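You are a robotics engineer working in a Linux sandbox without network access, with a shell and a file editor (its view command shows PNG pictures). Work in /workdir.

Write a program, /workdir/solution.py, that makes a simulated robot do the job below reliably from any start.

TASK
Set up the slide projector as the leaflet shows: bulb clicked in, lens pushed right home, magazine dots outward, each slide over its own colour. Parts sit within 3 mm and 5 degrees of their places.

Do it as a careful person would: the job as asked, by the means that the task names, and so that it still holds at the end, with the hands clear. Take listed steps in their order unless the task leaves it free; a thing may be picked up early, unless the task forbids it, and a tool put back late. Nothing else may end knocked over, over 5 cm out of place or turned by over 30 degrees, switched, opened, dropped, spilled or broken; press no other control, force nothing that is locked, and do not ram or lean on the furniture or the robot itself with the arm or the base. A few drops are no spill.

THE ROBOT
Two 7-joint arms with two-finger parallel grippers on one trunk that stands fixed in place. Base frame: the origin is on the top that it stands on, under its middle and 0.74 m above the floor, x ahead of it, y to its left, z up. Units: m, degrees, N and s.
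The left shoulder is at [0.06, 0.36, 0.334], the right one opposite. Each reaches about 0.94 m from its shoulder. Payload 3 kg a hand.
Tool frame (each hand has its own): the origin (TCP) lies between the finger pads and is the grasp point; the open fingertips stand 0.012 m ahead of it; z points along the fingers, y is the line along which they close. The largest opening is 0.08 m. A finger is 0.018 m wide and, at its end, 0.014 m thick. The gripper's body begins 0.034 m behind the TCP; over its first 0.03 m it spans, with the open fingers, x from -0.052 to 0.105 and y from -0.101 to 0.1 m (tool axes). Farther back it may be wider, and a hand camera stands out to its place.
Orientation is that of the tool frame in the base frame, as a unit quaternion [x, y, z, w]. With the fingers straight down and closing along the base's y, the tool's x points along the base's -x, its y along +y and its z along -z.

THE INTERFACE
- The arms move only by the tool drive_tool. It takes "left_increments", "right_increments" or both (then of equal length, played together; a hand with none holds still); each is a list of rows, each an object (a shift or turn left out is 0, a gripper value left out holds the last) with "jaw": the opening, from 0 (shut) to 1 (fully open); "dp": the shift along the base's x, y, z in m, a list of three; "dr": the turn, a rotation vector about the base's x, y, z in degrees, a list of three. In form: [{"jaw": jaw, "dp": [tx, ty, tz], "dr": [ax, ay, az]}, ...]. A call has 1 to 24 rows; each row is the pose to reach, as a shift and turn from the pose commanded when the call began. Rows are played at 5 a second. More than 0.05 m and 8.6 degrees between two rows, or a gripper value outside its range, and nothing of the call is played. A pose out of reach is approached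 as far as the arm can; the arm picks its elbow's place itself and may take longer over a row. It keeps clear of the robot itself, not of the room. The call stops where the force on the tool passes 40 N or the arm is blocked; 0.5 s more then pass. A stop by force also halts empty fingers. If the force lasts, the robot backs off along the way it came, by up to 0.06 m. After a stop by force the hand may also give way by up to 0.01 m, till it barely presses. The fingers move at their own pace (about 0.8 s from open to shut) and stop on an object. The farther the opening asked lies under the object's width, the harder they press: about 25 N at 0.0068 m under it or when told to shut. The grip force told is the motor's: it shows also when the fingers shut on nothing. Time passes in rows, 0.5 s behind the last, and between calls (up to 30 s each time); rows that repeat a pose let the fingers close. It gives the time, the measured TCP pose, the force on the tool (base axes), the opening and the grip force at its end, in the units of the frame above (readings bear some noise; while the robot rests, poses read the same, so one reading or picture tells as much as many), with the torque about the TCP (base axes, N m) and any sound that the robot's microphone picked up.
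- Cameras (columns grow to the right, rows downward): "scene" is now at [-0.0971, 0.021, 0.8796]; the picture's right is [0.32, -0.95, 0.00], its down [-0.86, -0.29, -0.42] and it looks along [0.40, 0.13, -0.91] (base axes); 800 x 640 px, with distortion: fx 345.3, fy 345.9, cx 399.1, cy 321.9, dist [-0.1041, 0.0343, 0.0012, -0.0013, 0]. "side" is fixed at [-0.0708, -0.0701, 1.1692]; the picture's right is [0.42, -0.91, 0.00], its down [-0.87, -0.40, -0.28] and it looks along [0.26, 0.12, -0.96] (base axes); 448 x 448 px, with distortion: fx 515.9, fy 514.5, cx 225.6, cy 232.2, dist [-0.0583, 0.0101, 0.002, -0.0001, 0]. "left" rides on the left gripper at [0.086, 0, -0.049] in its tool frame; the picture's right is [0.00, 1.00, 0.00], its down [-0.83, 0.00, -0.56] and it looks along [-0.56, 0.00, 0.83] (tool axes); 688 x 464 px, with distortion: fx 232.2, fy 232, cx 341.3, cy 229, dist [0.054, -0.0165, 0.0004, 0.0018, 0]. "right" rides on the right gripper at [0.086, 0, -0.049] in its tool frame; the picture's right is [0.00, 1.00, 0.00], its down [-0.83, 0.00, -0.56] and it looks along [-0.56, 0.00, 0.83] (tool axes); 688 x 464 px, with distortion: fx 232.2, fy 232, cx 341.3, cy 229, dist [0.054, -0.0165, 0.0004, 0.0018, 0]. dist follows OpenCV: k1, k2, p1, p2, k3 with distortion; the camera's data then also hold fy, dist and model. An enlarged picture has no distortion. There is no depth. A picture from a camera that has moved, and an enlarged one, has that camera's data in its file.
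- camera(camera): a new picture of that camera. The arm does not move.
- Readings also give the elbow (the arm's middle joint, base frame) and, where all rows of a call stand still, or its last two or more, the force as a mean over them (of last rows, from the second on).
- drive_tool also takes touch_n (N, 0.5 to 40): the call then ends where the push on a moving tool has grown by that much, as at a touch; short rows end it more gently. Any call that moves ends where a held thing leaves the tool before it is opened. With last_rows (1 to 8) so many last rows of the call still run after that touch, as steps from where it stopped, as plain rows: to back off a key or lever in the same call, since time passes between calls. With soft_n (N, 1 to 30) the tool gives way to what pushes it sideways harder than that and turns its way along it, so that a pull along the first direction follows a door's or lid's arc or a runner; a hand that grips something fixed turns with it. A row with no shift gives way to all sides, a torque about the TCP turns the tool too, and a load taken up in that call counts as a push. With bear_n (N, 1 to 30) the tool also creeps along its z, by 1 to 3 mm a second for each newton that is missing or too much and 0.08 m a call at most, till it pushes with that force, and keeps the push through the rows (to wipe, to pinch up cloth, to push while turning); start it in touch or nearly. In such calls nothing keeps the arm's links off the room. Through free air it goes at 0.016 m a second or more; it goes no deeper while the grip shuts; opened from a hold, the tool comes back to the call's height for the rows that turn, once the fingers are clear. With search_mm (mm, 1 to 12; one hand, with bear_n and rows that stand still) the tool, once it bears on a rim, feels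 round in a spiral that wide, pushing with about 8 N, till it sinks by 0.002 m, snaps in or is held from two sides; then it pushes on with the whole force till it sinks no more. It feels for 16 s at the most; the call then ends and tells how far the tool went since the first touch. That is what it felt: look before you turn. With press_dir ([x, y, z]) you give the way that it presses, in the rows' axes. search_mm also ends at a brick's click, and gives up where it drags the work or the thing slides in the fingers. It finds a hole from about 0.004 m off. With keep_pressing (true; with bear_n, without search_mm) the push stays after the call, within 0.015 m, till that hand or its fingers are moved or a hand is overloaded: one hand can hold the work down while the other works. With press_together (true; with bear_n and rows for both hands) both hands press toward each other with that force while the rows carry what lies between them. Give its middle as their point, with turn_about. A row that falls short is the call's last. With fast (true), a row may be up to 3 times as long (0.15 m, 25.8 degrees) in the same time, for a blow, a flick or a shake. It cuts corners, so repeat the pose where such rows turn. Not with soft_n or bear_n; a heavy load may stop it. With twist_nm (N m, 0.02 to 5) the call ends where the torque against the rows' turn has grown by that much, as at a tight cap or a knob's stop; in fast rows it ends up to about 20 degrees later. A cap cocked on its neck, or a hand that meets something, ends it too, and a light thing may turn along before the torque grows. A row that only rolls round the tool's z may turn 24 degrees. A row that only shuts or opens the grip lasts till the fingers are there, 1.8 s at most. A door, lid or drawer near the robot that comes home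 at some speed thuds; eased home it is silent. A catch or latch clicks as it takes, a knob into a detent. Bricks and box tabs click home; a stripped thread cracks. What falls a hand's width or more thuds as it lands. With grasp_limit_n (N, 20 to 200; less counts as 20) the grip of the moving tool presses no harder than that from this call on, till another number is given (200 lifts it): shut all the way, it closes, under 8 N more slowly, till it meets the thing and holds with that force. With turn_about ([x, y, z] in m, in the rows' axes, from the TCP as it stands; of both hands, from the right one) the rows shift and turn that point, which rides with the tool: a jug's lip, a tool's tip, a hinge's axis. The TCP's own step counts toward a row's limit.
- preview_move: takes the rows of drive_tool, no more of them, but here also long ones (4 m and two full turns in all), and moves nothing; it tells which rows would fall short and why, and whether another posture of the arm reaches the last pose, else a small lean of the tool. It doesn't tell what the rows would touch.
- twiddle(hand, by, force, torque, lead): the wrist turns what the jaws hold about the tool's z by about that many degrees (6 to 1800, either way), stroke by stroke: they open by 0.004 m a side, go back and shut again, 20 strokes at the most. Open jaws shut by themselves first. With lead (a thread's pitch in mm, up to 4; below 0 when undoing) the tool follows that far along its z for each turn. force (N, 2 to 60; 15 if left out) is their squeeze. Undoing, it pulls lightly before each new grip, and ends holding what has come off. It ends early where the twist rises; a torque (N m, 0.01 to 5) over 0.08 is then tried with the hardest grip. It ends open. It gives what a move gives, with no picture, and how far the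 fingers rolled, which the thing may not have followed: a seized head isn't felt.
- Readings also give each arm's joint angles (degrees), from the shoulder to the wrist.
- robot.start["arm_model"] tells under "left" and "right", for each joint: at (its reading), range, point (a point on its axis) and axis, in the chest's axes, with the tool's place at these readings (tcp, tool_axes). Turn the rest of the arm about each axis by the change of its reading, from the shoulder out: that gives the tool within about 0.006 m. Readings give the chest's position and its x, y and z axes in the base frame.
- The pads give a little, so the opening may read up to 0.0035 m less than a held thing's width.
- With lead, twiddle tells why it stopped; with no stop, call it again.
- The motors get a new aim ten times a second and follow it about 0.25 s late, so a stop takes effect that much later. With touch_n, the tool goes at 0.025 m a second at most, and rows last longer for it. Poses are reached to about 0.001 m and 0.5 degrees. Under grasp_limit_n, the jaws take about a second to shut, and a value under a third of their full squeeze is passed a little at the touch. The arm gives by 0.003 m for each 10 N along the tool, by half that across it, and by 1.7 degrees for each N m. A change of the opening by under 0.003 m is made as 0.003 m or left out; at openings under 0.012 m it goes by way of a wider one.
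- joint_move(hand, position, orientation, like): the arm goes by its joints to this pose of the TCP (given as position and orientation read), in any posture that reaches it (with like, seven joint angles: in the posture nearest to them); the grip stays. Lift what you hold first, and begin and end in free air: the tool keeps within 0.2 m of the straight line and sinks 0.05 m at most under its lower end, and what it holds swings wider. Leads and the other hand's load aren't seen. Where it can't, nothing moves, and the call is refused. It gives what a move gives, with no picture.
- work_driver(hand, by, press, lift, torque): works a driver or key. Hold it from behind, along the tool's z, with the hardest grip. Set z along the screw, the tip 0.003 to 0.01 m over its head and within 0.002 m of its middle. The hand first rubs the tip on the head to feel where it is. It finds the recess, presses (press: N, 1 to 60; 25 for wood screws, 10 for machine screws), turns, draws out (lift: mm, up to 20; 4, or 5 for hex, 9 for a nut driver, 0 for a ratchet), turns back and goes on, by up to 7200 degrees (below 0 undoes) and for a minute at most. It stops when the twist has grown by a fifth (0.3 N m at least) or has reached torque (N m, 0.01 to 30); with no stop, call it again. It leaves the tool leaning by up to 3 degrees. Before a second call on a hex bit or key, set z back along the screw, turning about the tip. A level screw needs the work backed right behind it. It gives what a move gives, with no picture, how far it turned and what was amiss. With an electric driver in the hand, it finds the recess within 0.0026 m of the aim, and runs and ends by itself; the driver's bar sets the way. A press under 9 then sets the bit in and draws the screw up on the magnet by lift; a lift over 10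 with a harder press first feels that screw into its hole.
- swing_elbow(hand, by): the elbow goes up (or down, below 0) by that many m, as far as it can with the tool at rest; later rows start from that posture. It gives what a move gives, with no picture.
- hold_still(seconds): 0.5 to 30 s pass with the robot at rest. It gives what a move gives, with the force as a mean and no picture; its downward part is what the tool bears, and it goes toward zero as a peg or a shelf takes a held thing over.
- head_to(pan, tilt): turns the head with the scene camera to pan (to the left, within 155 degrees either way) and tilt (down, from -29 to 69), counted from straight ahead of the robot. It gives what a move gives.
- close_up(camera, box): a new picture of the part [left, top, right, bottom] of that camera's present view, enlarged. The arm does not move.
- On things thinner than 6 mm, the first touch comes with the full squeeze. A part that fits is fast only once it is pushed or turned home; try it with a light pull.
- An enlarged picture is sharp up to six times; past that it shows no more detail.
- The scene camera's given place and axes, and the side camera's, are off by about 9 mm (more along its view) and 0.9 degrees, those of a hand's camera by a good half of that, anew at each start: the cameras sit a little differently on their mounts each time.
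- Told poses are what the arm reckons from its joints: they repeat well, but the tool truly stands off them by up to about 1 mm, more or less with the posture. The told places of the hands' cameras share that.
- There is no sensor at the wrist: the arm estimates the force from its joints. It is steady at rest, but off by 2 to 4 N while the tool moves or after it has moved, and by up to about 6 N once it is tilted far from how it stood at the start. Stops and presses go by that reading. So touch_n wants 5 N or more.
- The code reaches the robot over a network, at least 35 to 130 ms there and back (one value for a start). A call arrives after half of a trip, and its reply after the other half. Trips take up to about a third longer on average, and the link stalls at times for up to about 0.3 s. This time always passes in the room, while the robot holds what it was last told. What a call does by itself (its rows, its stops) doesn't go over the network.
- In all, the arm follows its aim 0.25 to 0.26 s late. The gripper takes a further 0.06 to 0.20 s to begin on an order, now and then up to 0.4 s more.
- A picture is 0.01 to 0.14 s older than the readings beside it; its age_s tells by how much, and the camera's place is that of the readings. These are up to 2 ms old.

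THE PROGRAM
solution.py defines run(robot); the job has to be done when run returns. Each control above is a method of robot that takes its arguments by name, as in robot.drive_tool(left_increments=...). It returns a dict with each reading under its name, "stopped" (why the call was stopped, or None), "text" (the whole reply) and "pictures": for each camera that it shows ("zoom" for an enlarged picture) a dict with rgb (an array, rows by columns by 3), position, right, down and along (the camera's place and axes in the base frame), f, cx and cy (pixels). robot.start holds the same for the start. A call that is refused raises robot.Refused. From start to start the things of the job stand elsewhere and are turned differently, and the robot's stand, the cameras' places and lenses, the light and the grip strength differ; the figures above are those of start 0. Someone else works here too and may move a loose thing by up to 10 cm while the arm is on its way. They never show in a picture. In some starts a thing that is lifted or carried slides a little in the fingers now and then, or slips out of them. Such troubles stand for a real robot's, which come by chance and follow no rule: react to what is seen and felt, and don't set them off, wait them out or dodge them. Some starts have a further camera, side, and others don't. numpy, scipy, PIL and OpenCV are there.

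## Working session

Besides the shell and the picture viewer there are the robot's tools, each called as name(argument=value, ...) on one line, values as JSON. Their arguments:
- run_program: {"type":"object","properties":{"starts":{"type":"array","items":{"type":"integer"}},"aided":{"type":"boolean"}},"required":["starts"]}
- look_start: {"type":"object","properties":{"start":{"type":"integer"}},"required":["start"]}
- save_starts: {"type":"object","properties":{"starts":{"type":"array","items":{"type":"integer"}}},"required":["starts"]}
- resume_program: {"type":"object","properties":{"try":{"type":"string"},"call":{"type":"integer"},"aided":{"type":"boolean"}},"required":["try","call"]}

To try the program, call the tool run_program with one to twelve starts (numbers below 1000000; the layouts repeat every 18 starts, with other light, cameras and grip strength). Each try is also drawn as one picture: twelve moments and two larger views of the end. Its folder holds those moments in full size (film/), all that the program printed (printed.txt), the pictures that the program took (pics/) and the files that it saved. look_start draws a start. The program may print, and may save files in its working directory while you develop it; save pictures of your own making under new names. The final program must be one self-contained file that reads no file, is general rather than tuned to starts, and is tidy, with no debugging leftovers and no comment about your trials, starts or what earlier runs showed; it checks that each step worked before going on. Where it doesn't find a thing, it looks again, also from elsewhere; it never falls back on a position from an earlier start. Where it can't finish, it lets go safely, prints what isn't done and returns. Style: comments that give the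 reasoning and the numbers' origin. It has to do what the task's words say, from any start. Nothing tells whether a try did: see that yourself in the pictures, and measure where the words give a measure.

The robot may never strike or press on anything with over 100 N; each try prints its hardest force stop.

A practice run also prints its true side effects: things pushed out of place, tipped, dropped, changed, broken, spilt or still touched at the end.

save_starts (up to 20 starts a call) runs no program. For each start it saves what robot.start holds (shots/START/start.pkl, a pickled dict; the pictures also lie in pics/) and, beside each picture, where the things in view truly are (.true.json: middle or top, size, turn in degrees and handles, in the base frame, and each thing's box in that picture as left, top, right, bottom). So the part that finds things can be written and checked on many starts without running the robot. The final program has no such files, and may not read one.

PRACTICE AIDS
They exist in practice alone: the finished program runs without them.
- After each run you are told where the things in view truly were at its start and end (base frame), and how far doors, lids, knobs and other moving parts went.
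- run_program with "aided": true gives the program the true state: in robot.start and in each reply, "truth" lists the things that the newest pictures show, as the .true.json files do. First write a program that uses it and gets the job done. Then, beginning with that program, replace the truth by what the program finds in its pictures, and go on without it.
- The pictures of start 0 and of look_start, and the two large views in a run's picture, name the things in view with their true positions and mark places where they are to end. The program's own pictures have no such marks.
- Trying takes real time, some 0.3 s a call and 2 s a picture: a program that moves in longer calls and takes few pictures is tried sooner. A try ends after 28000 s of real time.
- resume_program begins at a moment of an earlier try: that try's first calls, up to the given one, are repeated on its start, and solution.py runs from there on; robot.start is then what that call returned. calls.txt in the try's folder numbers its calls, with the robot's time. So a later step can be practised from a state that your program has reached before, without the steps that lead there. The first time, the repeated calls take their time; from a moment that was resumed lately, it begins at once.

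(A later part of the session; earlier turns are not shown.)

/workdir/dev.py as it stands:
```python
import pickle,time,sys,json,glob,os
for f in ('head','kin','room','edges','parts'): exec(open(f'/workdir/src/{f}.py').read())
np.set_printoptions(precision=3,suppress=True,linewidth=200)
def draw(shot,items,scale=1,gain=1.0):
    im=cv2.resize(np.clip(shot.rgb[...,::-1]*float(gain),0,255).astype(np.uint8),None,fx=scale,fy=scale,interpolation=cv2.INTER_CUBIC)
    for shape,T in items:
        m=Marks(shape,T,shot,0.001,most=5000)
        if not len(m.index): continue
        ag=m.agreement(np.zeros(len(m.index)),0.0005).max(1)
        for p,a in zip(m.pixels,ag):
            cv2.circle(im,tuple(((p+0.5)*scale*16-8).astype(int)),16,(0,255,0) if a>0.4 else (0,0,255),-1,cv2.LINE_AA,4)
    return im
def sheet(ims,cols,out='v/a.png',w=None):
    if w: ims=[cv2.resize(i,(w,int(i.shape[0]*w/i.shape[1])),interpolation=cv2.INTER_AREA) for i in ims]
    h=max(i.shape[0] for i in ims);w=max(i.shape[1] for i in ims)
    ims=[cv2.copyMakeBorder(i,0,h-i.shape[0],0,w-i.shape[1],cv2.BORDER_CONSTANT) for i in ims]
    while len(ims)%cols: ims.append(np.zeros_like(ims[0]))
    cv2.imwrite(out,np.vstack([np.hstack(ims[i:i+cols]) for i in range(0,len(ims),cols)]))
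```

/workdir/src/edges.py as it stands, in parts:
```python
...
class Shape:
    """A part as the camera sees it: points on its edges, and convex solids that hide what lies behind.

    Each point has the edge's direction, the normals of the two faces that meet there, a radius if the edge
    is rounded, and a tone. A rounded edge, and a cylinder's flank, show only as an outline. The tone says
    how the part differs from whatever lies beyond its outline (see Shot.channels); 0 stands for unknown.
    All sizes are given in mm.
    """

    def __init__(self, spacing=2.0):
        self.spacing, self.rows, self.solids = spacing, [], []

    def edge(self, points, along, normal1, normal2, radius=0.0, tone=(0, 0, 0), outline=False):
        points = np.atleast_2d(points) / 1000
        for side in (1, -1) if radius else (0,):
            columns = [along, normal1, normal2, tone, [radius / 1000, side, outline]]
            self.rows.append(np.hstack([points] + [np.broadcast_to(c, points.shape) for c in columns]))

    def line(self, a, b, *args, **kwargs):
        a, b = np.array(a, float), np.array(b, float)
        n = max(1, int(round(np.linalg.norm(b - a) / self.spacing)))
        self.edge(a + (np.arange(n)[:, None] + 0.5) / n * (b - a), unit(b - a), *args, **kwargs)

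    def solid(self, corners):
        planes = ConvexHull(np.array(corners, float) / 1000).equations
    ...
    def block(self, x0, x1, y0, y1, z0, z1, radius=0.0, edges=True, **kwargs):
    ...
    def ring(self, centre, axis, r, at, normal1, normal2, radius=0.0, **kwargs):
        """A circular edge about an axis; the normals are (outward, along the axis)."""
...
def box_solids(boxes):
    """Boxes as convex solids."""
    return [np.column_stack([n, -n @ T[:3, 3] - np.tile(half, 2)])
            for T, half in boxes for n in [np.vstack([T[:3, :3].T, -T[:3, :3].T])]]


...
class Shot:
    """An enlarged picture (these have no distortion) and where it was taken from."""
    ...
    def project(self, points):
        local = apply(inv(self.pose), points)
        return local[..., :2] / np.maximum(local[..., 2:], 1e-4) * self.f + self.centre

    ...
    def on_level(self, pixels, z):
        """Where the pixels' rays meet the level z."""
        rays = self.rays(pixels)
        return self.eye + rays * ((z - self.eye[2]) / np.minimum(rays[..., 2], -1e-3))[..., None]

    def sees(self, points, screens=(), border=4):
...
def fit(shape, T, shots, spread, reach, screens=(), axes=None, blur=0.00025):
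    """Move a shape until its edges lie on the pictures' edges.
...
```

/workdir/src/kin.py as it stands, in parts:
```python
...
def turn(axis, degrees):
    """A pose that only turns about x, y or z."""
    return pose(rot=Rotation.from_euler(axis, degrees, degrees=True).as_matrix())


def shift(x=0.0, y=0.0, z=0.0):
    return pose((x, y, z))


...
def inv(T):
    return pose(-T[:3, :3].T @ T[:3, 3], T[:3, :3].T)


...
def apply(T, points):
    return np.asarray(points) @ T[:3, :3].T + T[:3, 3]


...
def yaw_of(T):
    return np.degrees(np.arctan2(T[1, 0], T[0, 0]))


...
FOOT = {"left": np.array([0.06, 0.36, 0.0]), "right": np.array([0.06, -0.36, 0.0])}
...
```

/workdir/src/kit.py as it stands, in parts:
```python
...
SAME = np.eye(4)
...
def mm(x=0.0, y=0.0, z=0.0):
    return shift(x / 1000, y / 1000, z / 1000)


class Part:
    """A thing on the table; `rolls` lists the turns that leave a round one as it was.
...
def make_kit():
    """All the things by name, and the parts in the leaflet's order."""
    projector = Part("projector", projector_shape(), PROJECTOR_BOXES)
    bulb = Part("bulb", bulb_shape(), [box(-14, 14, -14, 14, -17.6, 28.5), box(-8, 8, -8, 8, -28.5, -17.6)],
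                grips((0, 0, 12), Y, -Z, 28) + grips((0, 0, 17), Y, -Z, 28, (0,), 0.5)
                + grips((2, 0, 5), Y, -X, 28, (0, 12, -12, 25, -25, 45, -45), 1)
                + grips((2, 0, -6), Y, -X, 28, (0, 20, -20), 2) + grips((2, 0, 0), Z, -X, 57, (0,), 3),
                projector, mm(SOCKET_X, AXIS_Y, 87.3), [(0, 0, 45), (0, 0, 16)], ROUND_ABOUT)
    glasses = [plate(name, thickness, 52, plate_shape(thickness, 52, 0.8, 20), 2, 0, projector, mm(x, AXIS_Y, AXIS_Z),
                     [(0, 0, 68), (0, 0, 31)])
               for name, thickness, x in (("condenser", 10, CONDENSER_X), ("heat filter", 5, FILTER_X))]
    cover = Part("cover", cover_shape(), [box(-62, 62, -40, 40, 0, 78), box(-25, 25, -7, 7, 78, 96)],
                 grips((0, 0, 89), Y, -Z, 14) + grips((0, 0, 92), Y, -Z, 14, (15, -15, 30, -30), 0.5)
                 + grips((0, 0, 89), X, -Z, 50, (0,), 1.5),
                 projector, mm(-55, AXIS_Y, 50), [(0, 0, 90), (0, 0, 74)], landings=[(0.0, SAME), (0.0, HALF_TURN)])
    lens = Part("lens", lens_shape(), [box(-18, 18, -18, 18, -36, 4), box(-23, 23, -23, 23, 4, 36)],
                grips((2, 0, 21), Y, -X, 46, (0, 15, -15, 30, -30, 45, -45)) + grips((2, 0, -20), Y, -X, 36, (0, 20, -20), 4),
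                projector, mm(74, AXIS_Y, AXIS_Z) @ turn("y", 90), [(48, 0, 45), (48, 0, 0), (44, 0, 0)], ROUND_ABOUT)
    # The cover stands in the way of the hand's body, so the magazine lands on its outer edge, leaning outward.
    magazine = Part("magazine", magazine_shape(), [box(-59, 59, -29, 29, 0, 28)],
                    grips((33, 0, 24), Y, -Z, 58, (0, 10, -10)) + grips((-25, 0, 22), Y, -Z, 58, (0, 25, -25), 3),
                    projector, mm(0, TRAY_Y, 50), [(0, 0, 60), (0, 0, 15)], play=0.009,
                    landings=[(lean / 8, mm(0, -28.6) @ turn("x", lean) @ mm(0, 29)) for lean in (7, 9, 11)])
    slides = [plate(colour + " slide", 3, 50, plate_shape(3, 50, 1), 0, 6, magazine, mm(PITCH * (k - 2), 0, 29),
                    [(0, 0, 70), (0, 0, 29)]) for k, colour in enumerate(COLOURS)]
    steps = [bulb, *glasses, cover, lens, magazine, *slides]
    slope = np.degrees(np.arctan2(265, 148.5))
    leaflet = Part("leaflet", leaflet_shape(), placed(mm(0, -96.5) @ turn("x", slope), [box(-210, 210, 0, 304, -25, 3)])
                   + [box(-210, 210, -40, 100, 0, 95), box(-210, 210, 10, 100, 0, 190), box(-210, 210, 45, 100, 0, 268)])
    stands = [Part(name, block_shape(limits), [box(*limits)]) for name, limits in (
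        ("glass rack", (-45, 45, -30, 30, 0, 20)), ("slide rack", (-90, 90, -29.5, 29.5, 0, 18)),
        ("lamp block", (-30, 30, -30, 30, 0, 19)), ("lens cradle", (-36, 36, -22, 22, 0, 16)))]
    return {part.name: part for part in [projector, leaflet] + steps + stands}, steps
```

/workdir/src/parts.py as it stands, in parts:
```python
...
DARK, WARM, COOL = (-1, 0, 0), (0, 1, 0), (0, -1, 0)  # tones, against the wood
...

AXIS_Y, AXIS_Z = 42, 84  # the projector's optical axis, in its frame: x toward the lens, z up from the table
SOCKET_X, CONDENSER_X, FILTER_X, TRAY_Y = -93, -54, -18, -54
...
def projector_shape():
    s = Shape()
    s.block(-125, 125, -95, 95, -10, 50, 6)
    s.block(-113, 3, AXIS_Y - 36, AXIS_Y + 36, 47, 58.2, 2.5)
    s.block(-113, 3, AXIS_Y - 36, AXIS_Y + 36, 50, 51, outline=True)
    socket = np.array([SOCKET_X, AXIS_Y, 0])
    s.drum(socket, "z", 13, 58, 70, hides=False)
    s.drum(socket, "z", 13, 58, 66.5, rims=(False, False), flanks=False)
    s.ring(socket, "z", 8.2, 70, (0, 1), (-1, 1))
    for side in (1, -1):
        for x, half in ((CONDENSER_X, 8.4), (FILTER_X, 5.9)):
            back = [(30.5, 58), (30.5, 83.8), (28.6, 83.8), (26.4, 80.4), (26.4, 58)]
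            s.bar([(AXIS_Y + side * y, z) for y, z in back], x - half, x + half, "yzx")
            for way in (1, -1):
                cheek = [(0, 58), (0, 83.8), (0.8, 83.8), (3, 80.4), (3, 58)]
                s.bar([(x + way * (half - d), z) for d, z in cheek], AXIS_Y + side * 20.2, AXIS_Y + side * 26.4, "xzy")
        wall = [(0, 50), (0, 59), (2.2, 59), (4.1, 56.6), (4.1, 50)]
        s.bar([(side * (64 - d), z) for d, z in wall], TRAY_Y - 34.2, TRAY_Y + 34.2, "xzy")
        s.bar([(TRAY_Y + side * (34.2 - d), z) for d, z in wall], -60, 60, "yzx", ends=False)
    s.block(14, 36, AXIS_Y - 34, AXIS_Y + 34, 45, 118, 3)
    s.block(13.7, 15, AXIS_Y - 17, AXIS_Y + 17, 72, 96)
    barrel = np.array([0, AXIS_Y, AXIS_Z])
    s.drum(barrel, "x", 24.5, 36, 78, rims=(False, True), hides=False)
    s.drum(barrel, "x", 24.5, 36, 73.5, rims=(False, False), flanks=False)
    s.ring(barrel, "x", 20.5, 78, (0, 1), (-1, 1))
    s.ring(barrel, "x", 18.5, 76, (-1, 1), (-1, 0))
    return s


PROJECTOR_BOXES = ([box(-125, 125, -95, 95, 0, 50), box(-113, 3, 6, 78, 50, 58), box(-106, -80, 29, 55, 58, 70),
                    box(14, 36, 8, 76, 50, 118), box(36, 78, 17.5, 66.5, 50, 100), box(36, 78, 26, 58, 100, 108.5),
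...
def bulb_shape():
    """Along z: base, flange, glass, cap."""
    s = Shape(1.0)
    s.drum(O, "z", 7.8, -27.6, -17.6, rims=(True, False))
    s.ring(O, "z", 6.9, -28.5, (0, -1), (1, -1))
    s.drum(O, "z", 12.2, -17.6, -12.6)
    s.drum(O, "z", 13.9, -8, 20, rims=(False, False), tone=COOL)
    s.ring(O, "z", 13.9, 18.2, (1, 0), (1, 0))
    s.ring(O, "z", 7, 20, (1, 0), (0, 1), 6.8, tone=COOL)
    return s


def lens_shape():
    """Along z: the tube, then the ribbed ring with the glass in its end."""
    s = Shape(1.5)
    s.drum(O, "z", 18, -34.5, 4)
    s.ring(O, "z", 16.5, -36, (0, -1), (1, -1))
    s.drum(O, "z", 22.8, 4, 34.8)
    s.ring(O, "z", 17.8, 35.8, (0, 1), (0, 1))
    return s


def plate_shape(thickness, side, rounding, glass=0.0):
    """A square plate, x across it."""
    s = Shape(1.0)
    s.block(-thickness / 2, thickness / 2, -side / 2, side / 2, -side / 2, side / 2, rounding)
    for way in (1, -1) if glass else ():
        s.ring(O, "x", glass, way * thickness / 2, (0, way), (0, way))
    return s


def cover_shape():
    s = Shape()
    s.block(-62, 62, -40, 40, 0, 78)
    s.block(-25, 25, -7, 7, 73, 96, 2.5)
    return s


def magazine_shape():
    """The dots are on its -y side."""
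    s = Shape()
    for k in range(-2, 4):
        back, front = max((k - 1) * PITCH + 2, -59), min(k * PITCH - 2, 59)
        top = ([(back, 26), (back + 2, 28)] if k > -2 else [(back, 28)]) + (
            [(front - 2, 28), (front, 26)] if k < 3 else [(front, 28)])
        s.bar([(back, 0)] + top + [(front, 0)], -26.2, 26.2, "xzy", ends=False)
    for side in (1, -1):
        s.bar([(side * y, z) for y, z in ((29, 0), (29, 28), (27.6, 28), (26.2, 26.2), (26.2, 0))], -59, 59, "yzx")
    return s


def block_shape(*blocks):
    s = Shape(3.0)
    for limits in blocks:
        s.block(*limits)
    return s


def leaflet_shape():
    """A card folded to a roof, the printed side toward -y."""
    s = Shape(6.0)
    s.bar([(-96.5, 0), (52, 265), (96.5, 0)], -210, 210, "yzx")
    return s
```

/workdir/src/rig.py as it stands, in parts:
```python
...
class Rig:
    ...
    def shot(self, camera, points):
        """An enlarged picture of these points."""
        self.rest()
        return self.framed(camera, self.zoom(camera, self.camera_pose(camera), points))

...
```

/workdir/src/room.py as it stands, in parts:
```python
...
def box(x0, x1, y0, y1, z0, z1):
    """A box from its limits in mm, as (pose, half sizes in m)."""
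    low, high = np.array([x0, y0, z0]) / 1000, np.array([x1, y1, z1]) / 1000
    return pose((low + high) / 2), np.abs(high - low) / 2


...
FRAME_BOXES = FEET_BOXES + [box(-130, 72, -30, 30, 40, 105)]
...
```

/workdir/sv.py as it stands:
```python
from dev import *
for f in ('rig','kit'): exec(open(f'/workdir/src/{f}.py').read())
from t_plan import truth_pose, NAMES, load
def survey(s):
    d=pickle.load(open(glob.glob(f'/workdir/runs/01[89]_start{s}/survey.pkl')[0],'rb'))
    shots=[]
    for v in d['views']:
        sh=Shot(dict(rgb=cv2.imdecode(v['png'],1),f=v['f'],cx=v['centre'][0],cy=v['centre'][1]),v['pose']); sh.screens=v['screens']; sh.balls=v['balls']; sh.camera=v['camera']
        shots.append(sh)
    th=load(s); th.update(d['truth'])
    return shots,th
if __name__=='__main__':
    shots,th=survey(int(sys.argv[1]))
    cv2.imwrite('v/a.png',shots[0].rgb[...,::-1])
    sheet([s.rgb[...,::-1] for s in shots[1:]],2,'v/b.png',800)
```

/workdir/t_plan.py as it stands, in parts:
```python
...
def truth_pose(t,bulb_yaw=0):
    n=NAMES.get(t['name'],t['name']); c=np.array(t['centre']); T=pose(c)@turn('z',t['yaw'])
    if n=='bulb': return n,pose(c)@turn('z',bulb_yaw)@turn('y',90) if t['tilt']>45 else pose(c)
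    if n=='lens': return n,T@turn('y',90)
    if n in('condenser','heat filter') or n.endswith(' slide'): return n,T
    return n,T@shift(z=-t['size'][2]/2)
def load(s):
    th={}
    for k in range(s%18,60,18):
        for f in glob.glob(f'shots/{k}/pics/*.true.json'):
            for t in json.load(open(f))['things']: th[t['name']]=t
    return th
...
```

```bash
cd /workdir && python3 - <<'EOF'
import re
p='src/edges.py'; s=open(p).read()
s=s.replace('''    how the part differs from whatever lies beyond its outline (see Shot.channels); 0 stands for unknown.
    All sizes are given in mm.
    """

    def __init__(self, spacing=2.0):
        self.spacing, self.rows, self.solids = spacing, [], []
''','''    how the part differs from whatever lies beyond its outline (see Shot.channels); 0 stands for unknown.
    Its spots are points that show a colour from whichever side. All sizes are given in mm.
    """

    def __init__(self, spacing=2.0):
        self.spacing, self.rows, self.solids, self.spots = spacing, [], [], {}

    def paint(self, colour, *limits):
        """Spots all through a box. "not red" marks where the red has to end."""
        ranges = [np.linspace(a, b, min(int(abs(b - a) / 6) + 1, 5)) for a, b in zip(limits[::2], limits[1::2])]
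        self.spots.setdefault(colour, []).extend(np.array(list(itertools.product(*ranges))) / 1000)
''')
open(p,'w').write(s)

p='src/parts.py'; s=open(p).read()
s=s.replace('''AXIS_Y, AXIS_Z = 42''','''def feet_shape():
    """The outline of the arms' foot plates on the table, as the head's camera sees it."""
    outline = [(72, 0), (69, 20), (60.5, 37.5), (48, 52.5), (34.5, 62.5), (24, 69.5), (15, 83), (9, 90), (3, 94), (-5, 94),
               (-135, 68), (-146, 51), (-152, 33), (-154.5, 15), (-154.5, -15), (-152, -33), (-146, -51), (-135, -70)]
    s = Shape(3.0)
    for foot in FOOT.values():
        points = [foot * 1000 + [x, -y * np.sign(foot[1]), 0] for x, y in outline]
        for a, b in zip(points, points[1:]):
            s.line(a, b, Z, Z)
    return s


AXIS_Y, AXIS_Z = 42''')
s=s.replace('''    s.ring(barrel, "x", 18.5, 76, (-1, 1), (-1, 0))
''','''    s.ring(barrel, "x", 18.5, 76, (-1, 1), (-1, 0))
    s.paint("black", -105, -5, 14, 70, 58, 58)
    s.paint("enamel", -112, 112, -80, -5, 50, 50)
    s.paint("enamel", 30, 112, 10, 82, 50, 50)
''')
s=s.replace('''    s.ring(O, "z", 7, 20, (1, 0), (0, 1), 6.8, tone=COOL)
''','''    s.ring(O, "z", 7, 20, (1, 0), (0, 1), 6.8, tone=COOL)
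    s.paint("brass", -3, 3, -3, 3, -25, -18)
    s.paint("black", -4, 4, -4, 4, 24, 24)
    s.paint("glass", -7, 7, -7, 7, -2, 10)
''')
s=s.replace('''    s.ring(O, "z", 17.8, 35.8, (0, 1), (0, 1))
''','''    s.ring(O, "z", 17.8, 35.8, (0, 1), (0, 1))
    s.paint("black", -13, 13, -13, 13, 14, 28)
    s.paint("steel", -8, 8, -8, 8, -28, -12)
''')
s=s.replace('''def plate_shape(thickness, side, rounding, glass=0.0):
    """A square plate, x across it."""
    s = Shape(1.0)
''','''def plate_shape(colour, thickness, side, rounding, glass=0.0):
    """A square frame, x across it."""
    s = Shape(1.0)
    s.paint(colour, 0, 0, -22, 22, side / 2 - 1.5, side / 2 - 1.5)
    s.paint("not " + colour, 0, 0, -22, 22, side / 2 + 8, side / 2 + 8)
    for way in (1, -1):
        s.paint(colour, 0, 0, way * (side / 2 - 2), way * (side / 2 - 2), 4, 20)
        s.paint("not " + colour, way * (thickness / 2 + 5), way * (thickness / 2 + 5), -18, 18, side / 2 + 3, side / 2 + 3)
''')
s=s.replace('''    s.block(-25, 25, -7, 7, 73, 96, 2.5)
''','''    s.block(-25, 25, -7, 7, 73, 96, 2.5)
    s.paint("black", -18, 18, -3, 3, 91, 91)
    for way in (1, -1):
        s.paint("enamel", way * 42, way * 56, -34, 34, 78, 78)
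        s.paint("enamel", -56, 56, way * 34, way * 34, 78, 78)
''')
s=s.replace('''(26.2, 0))], -59, 59, "yzx")
''','''(26.2, 0))], -59, 59, "yzx")
    s.paint("black", -54, 54, -24, 24, 26, 26)
    for way in (1, -1):
        s.paint("not black", -54, 54, way * 45, way * 45, 14, 14)
        s.paint("not black", way * 75, way * 75, -24, 24, 14, 14)
''')
s=s.replace('''def block_shape(*blocks):
    s = Shape(3.0)
    for limits in blocks:
        s.block(*limits)
    return s
''','''def block_shape():
    """The wooden block with a hole for the bulb."""
    s = Shape(2.0)
    s.block(-30, 30, -30, 30, 0, 19)
    s.ring(O, "z", 8.5, 19, (0, 1), (0, 1))
    s.paint("hole", -3, 3, -3, 3, 19, 19)
    for way in (1, -1):
        s.paint("pine", way * 24, way * 24, -24, 24, 19, 19)
        s.paint("pine", -12, 12, way * 24, way * 24, 19, 19)
    return s
''')
s=s.replace('''-210, 210, "yzx")
''','''-210, 210, "yzx")
    for z in (15, 70, 130, 190):
        y = -96.5 + z * 148.5 / 265
        s.paint("white", -195, 195, y, y, z, z)
        s.paint("not white", -235, -235, y, y, z, z)
        s.paint("not white", 235, 235, y, y, z, z)
    s.paint("not white", -195, 195, -120, -120, 0, 0)
''')
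open(p,'w').write(s)
EOF
cat > src/search.py <<'EOF'


# ---------------------------------------------------------------- finding things by their colours
WOOD = np.float32([140, 98, 66])  # each picture is balanced so that the table shows this colour
# Brightness, warmth and greenness of each colour in such pictures, and how widely each of them scatters.
PAINTS = {"enamel": (4.85, 0.05, 0.04, 0.35, 0.12, 0.06), "black": (4.1, 0.17, 0, 0.3, 0.2, 0.06),
          "steel": (5.15, 0.2, 0.01, 0.55, 0.18, 0.06), "grey": (4.95, 0.26, 0.03, 0.4, 0.13, 0.06),
          "glass": (4.55, 0.38, 0.02, 0.45, 0.22, 0.06), "brass": (4.65, 1.2, 0.2, 0.6, 0.35, 0.12),
          "pine": (4.95, 0.64, 0.045, 0.18, 0.1, 0.05), "hole": (4.1, 0.65, 0.03, 0.35, 0.25, 0.08),
          "white": (5.3, 0.23, 0.01, 0.35, 0.15, 0.06), "red": (4.35, 1.2, -0.42, 0.5, 0.35, 0.18),
          "blue": (4.5, -0.6, -0.15, 0.5, 0.4, 0.15), "yellow": (4.8, 1.3, 0.36, 0.5, 0.4, 0.16),
          "green": (4.4, 0.22, 0.5, 0.5, 0.2, 0.18), "jade": (4.55, 0.03, 0.37, 0.4, 0.17, 0.13)}


class Likeness(dict):
    """For each colour, a map of how well a picture's pixels match it, 0 to 1."""

    def __init__(self, rgb):
        pixels = rgb[::4, ::4].reshape(-1, 3).astype(np.float32)
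        r, g, b = np.log(pixels + 5).T
        wood = (r - b > 0.45) & (r - b < 1.2) & (abs(g - (r + b) / 2) < 0.12)
        gain = WOOD / np.median(pixels[wood], 0) if wood.mean() > 0.03 else 1.15
        r, g, b = np.moveaxis(np.log(cv2.GaussianBlur(rgb.astype(np.float32), (0, 0), 0.7) * gain + 12), -1, 0)
        self.channels = np.dstack([(r + g + b) / 3, r - b, g - (r + b) / 2])

    def __missing__(self, colour):
        if colour.startswith("not "):
            self[colour] = 1 - self[colour[4:]]
        else:
            middle, scatter = np.float32(PAINTS[colour]).reshape(2, 3)
            self[colour] = 1 / (1 + (((self.channels - middle) / scatter) ** 2).sum(-1) ** 2 / 3)
        return self[colour]


def colour_match(shape, stance, shot, likeness, places):
    """How well a shape's spots show their colours, if it rests in this stance at these places (x, y, yaw)."""
    c, s = np.cos(places[:, 2:]), np.sin(places[:, 2:])
    match = 1.0
    for colour, spots in shape.spots.items():
        x, y, z = apply(stance, spots).T
        points = np.stack([places[:, :1] + c * x - s * y, places[:, 1:2] + s * x + c * y, z + 0 * c], -1)
        column, row = np.moveaxis(np.clip(shot.project(points), 0, shot.size - 1).round().astype(int), -1, 0)
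        match = match * likeness[colour][row, column].mean(1)
    return match


def candidates(shape, stance, shot, likeness, allowed, most=4):
    """The poses in this stance where the shape's colours match best: (match, pose).

    Its first colour is sought all over the picture; `allowed` tells which of the points so found can be true.
    """
    colour, spots = next(iter(shape.spots.items()))
    key = apply(stance, spots).mean(0)
    size = np.linalg.norm(np.vstack(list(shape.spots.values())), axis=1).max()
    step = size / 12
    seeds = shot.on_level(np.argwhere(likeness[colour][::2, ::2] > 0.4)[:, ::-1] * 2, key[2])
    seeds = seeds[np.unique(np.round(seeds[:, :2] / step) @ [1, 1e4], return_index=True)[1]]
    seeds = seeds[allowed(seeds)]
    if not len(seeds):
        return []
    yaws = np.radians(np.arange(0, 360, 8))
    places = np.column_stack([np.repeat(seeds[:, :2], len(yaws), 0), np.tile(yaws, len(seeds))])
    places[:, 0] -= np.cos(places[:, 2]) * key[0] - np.sin(places[:, 2]) * key[1]
    places[:, 1] -= np.sin(places[:, 2]) * key[0] + np.cos(places[:, 2]) * key[1]
    match = np.concatenate([colour_match(shape, stance, shot, likeness, part)
                            for part in np.array_split(places, len(places) // 20000 + 1)])
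    rng, found = np.random.default_rng(0), []
    while len(found) < most and match.max() > 0.1:
        best = places[np.argmax(match)]
        match[np.linalg.norm(places[:, :2] - best[:2], axis=1) < size / 2] = 0
        for narrow in (1, 0.6, 0.3):
            tries = best + np.vstack([O, rng.normal(size=(300, 3))]) * [step, step, 0.1] * narrow
            matches = colour_match(shape, stance, shot, likeness, tries)
            best = np.average(tries[np.argsort(-matches)[:8]], 0)
        found.append((matches.max(), shift(*best[:2]) @ turn("z", np.degrees(best[2])) @ stance))
    return found
EOF
python3 - <<'EOF'
p='/workdir/src/kit.py'; s=open(p).read()
s=s.replace('''for name, thickness, x in (("condenser", 10, CONDENSER_X), ("heat filter", 5, FILTER_X))]''','''for name, colour, thickness, x in (("condenser", "grey", 10, CONDENSER_X), ("heat filter", "jade", 5, FILTER_X))]''')
s=s.replace('plate_shape(thickness, 52, 0.8, 20)','plate_shape(colour, thickness, 52, 0.8, 20)').replace('plate_shape(3, 50, 1)','plate_shape(colour, 3, 50, 1)')
a=s.index('    stands = [Part'); 
s=s[:a]+'''    block = Part("lamp block", block_shape(), [box(-30, 30, -30, 30, 0, 19)])
    return {part.name: part for part in [projector, leaflet] + steps + [block]}, steps
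'''
open(p,'w').write(s)
p='/workdir/dev.py'; s=open(p).read()
s=s.replace("'edges','parts')","'edges','parts','search')"); open(p,'w').write(s)
EOF
cat > t16.py <<'EOF'
from sv import *
ST=pickle.load(open('scene_true.pkl','rb'))
for s in range(36,54):
    shots,th=survey(s); sh=shots[0]
    rng=np.random.default_rng(0); F=feet_shape(); sp=[.005,.005,.009,.55,.55,.55]
    for k in range(12):
        T0=shift(*(rng.normal(size=2)*0.015*(k>0)))
        T,f,share=fit(F,T0,[sh_ for sh_ in [Shot(dict(rgb=sh.rgb,f=sh.f,cx=sh.centre[0],cy=sh.centre[1]),sh.pose)]],sp,0.025,axes=T0@sh.pose,blur=0.0007)
        if f>0.6: break
    P=inv(T)@sh.pose
    pts=np.array([[.55,.5,0],[.55,-.5,0],[.3,0,0.05],[.15,.3,0]])
    sh.pose=ST[s]; px=sh.project(pts); sh.pose=P
    print(s,k,'%.2f'%f,[((sh.on_level(p,q[2])-q)[:2]*1000).round(1).tolist() for p,q in zip(px,pts)])
EOF
OMP_NUM_THREADS=1 python3 t16.py
```

```text
36 0 0.87 [[-1.9, -0.7], [-3.2, 2.1], [-0.7, -0.3], [-0.6, 0.2]]
37 0 0.86 [[-0.8, 0.7], [-0.4, 0.1], [-0.5, -0.3], [-0.9, 0.1]]
38 0 0.87 [[2.1, 1.7], [2.5, -3.1], [-0.3, 0.5], [-0.4, 0.5]]
39 0 0.88 [[-2.1, -1.2], [-1.7, 0.4], [-0.8, -0.0], [-0.8, -0.0]]
40 0 0.85 [[3.6, 2.6], [1.2, -2.1], [0.6, -0.8], [0.3, 0.5]]
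41 0 0.73 [[-5.8, -3.7], [-4.8, 4.3], [-3.9, 1.2], [-2.3, -1.8]]
42 0 0.88 [[-2.7, -0.4], [0.5, -0.5], [-0.9, 0.4], [-1.5, -0.0]]
43 1 0.85 [[4.0, 3.8], [4.2, -3.2], [0.8, -0.1], [0.0, 0.7]]
44 0 0.73 [[-0.5, 0.3], [-7.1, 4.4], [-3.0, 0.3], [-1.2, 0.3]]
45 0 0.86 [[2.9, 3.1], [0.7, -0.5], [0.2, -0.7], [-0.2, 0.3]]
46 1 0.72 [[-1.0, -0.9], [0.3, -1.6], [-2.3, -1.5], [-2.2, -2.9]]
47 0 0.85 [[-3.9, -2.2], [-4.8, 2.4], [-1.5, -0.1], [-1.1, 0.1]]
48 0 0.86 [[-0.9, 0.3], [1.2, -1.6], [-0.3, -0.1], [-1.0, 0.1]]
49 0 0.73 [[-2.7, -1.6], [-7.2, 4.9], [-3.6, 0.6], [-1.6, -0.5]]
50 0 0.82 [[0.4, 2.3], [4.6, -2.7], [0.8, 0.1], [-0.8, 0.4]]
51 0 0.88 [[0.8, 1.2], [1.0, -0.9], [-0.2, 0.3], [-0.3, 0.4]]
52 0 0.85 [[-2.1, -1.5], [-1.9, 0.9], [-1.8, 0.6], [-1.1, -0.5]]
53 0 0.87 [[0.9, 1.0], [2.3, -3.2], [-0.0, 0.1], [-0.5, 0.4]]
```

```bash
cd /workdir && cat > t17.py <<'EOF'
from sv import *
ST=pickle.load(open('scene_true.pkl','rb'))
def moved_solids(T, solids):
    return [np.column_stack([n, planes[:, 3] - n @ T[:3, 3]]) for planes in solids for n in [planes[:, :3] @ T[:3, :3].T]]
STANCE={'bulb':mm(z=14)@turn('y',90),'lens':mm(z=26)@turn('y',90),'condenser':mm(z=30),'heat filter':mm(z=30)}
order=['leaflet','projector','cover','magazine','lens','red slide','blue slide','yellow slide','heat filter','green slide','white slide','condenser','bulb','lamp block']
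az={}
for s in map(int,sys.argv[1:]):
    shots,th=survey(s); shots[0].pose=ST[s]; kit,_=make_kit()
    tr=dict(truth_pose(t) for t in th.values())
    L=[Likeness(sh.rgb) for sh in shots]
    for sh in shots: sh.screens+=box_solids(FRAME_BOXES)
    screens=[]; print('==',s)
    for n in order:
        p=kit[n]; stance=STANCE.get(n,mm(z=29) if 'slide' in n else SAME); res=[]; t0=time.time()
        for k,(sh,l) in enumerate(zip(shots,L)):
            def allowed(pts):
                ok=(pts[:,0]>-0.08)&(pts[:,0]<0.8)&(abs(pts[:,1])<0.8)
                ok[ok]=sh.sees(pts[ok],screens); return ok
            for m,T in candidates(p.shape,stance,sh,l,allowed):
                big=n=='leaflet'
                T2,f,share=fit(p.shape,T,[sh],[.015,.015,.001,.1,.1,4] if big else [.004,.004,.003 if n=='lens' else .001,5 if n=='lens' else .5,5 if n=='lens' else .5,6],0.02 if big else 0.006,screens,blur=0.0006)
                d=np.linalg.norm(T2[:3,3]-tr[n][:3,3])*1000 if n in tr else -1
                res.append((m*f,m,f,share,k,d,T2,np.linalg.norm(T[:3,3]-T2[:3,3])*1000))
        res.sort(key=lambda r:-r[0])
        good=[r for r in res if 0<=r[5]<15]; bad=[r for r in res if not 0<=r[5]<15]
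        fmt=lambda r:'v%d m%.2f f%.2f s%.2f d%.0f'%(r[4],r[1],r[2],r[3],r[5])
        g0=[r for r in good if r[4]==0][:1]+[r for r in good if r[4]>0][:1]
        print('%-12s'%n,'%.1fs'%(time.time()-t0),'OK ' if good and res[0] is good[0] else '!!!',' | '.join(map(fmt,g0)),'  BAD',' | '.join(map(fmt,bad[:1])), '' if not good or n in('bulb','lens') else 'yaw %.1f'%((yaw_of(good[0][6])-yaw_of(tr[n])+90)%180-90))
        if good:
            screens+=moved_solids(good[0][6],p.shape.solids)
            if n=='bulb': a=good[0][6][:3,2]; print('AZ',s%18,round(np.degrees(np.arctan2(a[1],a[0]))))
EOF
(OMP_NUM_THREADS=1 python3 t17.py 36 37 38 39 40 41 42 43 44 > o1.txt &  OMP_NUM_THREADS=1 python3 t17.py 45 46 47 48 49 50 51 52 53 > o2.txt; wait); head -50 o1.txt; echo; grep -h -e '!!!' -e == o1.txt o2.txt | tr '\n' ';' | sed 's/== /\n== /g'
```

```text
Still running in the background as job /tmp/bash_jobs.1000/5299545a595c (pid 3733).
```

```bash
cd /workdir && cat o1.txt | head -50; ps aux | grep t17 | head; free -m
```

```text
== 36
leaflet      2.5s OK  v0 m0.83 f0.76 s1.00 d3 | v2 m0.68 f0.80 s0.45 d2   BAD v1 m0.72 f0.48 s0.43 d57 yaw -0.5
projector    12.9s OK  v0 m0.80 f0.57 s1.00 d0 | v3 m0.59 f0.61 s1.00 d2   BAD v3 m0.45 f0.27 s1.00 d29 yaw -0.1
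cover        5.0s OK  v0 m0.95 f0.82 s1.00 d1 | v2 m0.84 f0.89 s1.00 d1   BAD v0 m0.73 f0.30 s0.62 d298 yaw -0.2
magazine     7.4s OK  v0 m0.88 f0.59 s1.00 d0   BAD v2 m0.61 f0.43 s0.61 d24 yaw 0.1
lens         14.2s !!! v1 m0.69 f0.44 s0.13 d8   BAD v0 m0.95 f0.38 s0.66 d763 
red slide    2.2s OK  v0 m0.77 f0.72 s1.00 d1 | v3 m0.81 f0.88 s1.00 d0   BAD v1 m0.58 f0.41 s0.81 d37 yaw 0.2
blue slide   2.1s OK  v0 m0.68 f0.74 s1.00 d1 | v3 m0.80 f0.88 s1.00 d1   BAD v3 m0.50 f0.61 s1.00 d17 yaw -0.0
yellow slide 2.3s OK  v0 m0.69 f0.82 s1.00 d1 | v3 m0.75 f0.85 s1.00 d0   BAD v1 m0.58 f0.44 s0.66 d54 yaw -0.1
heat filter  3.8s OK  v0 m0.81 f0.57 s1.00 d1 | v2 m0.60 f0.70 s1.00 d3   BAD v2 m0.56 f0.67 s1.00 d24 yaw 0.3
green slide  2.5s OK  v0 m0.71 f0.80 s1.00 d1 | v3 m0.76 f0.80 s1.00 d1   BAD v3 m0.55 f0.74 s0.68 d478 yaw -0.1
white slide  10.9s OK  v0 m0.92 f0.91 s1.00 d1 | v1 m0.95 f0.78 s0.79 d5   BAD v3 m0.66 f0.85 s0.30 d623 yaw 0.4
condenser    16.9s !!! v0 m0.76 f0.39 s0.65 d9   BAD v0 m0.71 f0.80 s0.21 d915 yaw -2.5
bulb         2.6s OK  v0 m0.74 f0.62 s1.00 d1 | v1 m0.84 f0.61 s1.00 d1   BAD v1 m0.38 f0.21 s1.00 d27 
AZ 0 -17
lamp block   19.8s OK  v1 m0.91 f0.73 s1.00 d3   BAD v1 m0.60 f0.36 s0.99 d57 yaw -0.4
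== 37
leaflet      3.2s OK  v0 m0.83 f0.76 s1.00 d3 | v3 m0.82 f0.91 s0.30 d3   BAD v3 m0.75 f0.25 s0.57 d198 yaw -0.5
projector    12.4s OK  v0 m0.79 f0.62 s1.00 d0 | v3 m0.56 f0.71 s1.00 d2   BAD v1 m0.54 f0.34 s0.58 d20 yaw -0.3
cover        5.4s OK  v0 m0.89 f0.82 s1.00 d0 | v3 m0.87 f0.86 s0.88 d2   BAD v3 m0.63 f0.33 s0.76 d259 yaw -0.1
magazine     8.4s OK  v0 m0.88 f0.65 s1.00 d0   BAD v1 m0.48 f0.57 s0.48 d283 yaw 0.2
lens         17.5s !!!    BAD v1 m0.65 f0.22 s1.00 d972 
red slide    1.1s OK  v0 m0.75 f0.66 s1.00 d1 | v1 m0.71 f0.43 s1.00 d9   BAD v1 m0.67 f0.34 s1.00 d36 yaw -0.7
blue slide   1.3s OK  v0 m0.77 f0.66 s1.00 d1 | v1 m0.71 f0.73 s0.59 d12   BAD v1 m0.69 f0.50 s1.00 d32 yaw 6.4
yellow slide 1.7s OK  v0 m0.85 f0.58 s1.00 d4 | v1 m0.64 f0.43 s0.80 d12   BAD v1 m0.65 f0.34 s0.74 d42 yaw -0.8
heat filter  2.9s OK  v0 m0.92 f0.60 s1.00 d2 | v3 m0.65 f0.53 s1.00 d2   BAD v0 m0.41 f0.46 s1.00 d513 yaw 1.0
green slide  2.0s OK  v0 m0.78 f0.69 s1.00 d4 | v1 m0.73 f0.52 s0.59 d10   BAD v2 m0.59 f0.61 s0.65 d512 yaw -0.4
white slide  12.2s OK  v0 m0.70 f0.69 s1.00 d0 | v3 m0.89 f0.86 s0.94 d0   BAD v2 m0.81 f0.56 s0.52 d452 yaw -0.0
condenser    16.3s !!! v0 m0.80 f0.44 s1.00 d4   BAD v0 m0.74 f0.73 s0.23 d743 yaw -1.3
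bulb         2.3s OK  v0 m0.69 f0.56 s1.00 d1 | v1 m0.64 f0.59 s1.00 d3   BAD v3 m0.18 f0.25 s1.00 d15 
AZ 1 167
lamp block   14.7s OK  v0 m0.98 f0.66 s1.00 d0 | v1 m0.76 f0.77 s1.00 d3   BAD v3 m0.49 f0.43 s0.56 d179 yaw -0.2
== 38
leaflet      2.7s OK  v0 m0.81 f0.74 s0.81 d2 | v1 m0.77 f0.74 s0.47 d6   BAD v1 m0.66 f0.31 s0.57 d316 yaw -0.2
projector    11.9s OK  v0 m0.77 f0.37 s1.00 d3 | v3 m0.45 f0.61 s1.00 d2   BAD v2 m0.49 f0.26 s0.87 d33 yaw -0.2
cover        5.1s OK  v0 m0.96 f0.85 s1.00 d1 | v1 m0.99 f0.85 s1.00 d3   BAD v0 m0.71 f0.38 s0.60 d284 yaw -0.6
magazine     7.1s OK  v0 m0.82 f0.58 s1.00 d0   BAD v1 m0.68 f0.27 s0.47 d771 yaw 0.0
lens         13.5s OK  v3 m0.91 f0.71 s1.00 d2   BAD v0 m0.90 f0.42 s0.77 d887 
red slide    2.1s OK  v0 m0.68 f0.75 s1.00 d1 | v3 m0.67 f0.72 s1.00 d3   BAD v0 m0.46 f0.47 s1.00 d24 yaw 2.9
blue slide   2.1s OK  v0 m0.79 f0.80 s1.00 d3 | v3 m0.85 f0.87 s1.00 d2   BAD v3 m0.52 f0.45 s1.00 d16 yaw 0.0
yellow slide 2.1s OK  v0 m0.70 f0.69 s1.00 d1 | v3 m0.71 f0.68 s1.00 d4   BAD v3 m0.48 f0.52 s1.00 d17 yaw -0.8
heat filter  3.5s !!! v0 m0.65 f0.53 s0.66 d1 | v1 m0.63 f0.53 s1.00 d3   BAD v0 m0.53 f0.76 s1.00 d454 yaw 0.9
green slide  2.0s OK  v0 m0.72 f0.74 s1.00 d3 | v3 m0.66 f0.88 s1.00 d6   BAD v0 m0.55 f0.93 s0.44 d458 yaw -0.2
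white slide  11.9s OK  v0 m0.92 f0.76 s1.00 d0   BAD v2 m0.95 f0.59 s0.74 d374 yaw -0.1
condenser    15.5s !!!    BAD v3 m0.62 f0.79 s0.23 d330 
bulb         1.7s OK  v2 m0.54 f0.46 s1.00 d9   BAD v3 m0.26 f0.28 s0.92 d15 
AZ 2 86
lamp block   16.2s OK  v0 m0.98 f0.56 s1.00 d1 | v1 m0.96 f0.86 s1.00 d2   BAD v1 m0.57 f0.28 s1.00 d37 yaw 89.9
== 39
leaflet      2.6s OK  v0 m0.81 f0.77 s1.00 d3 | v1 m0.67 f0.74 s0.44 d5   BAD v3 m0.57 f0.17 s0.17 d707 yaw -0.4
agent     3759  0.0  0.0   4320  2624 ?        S    06:20   0:00 grep t17
               total        used        free      shared  buff/cache   available
Mem:            3984        1870        2114          13         221        2114
Swap:              0           0           0
```

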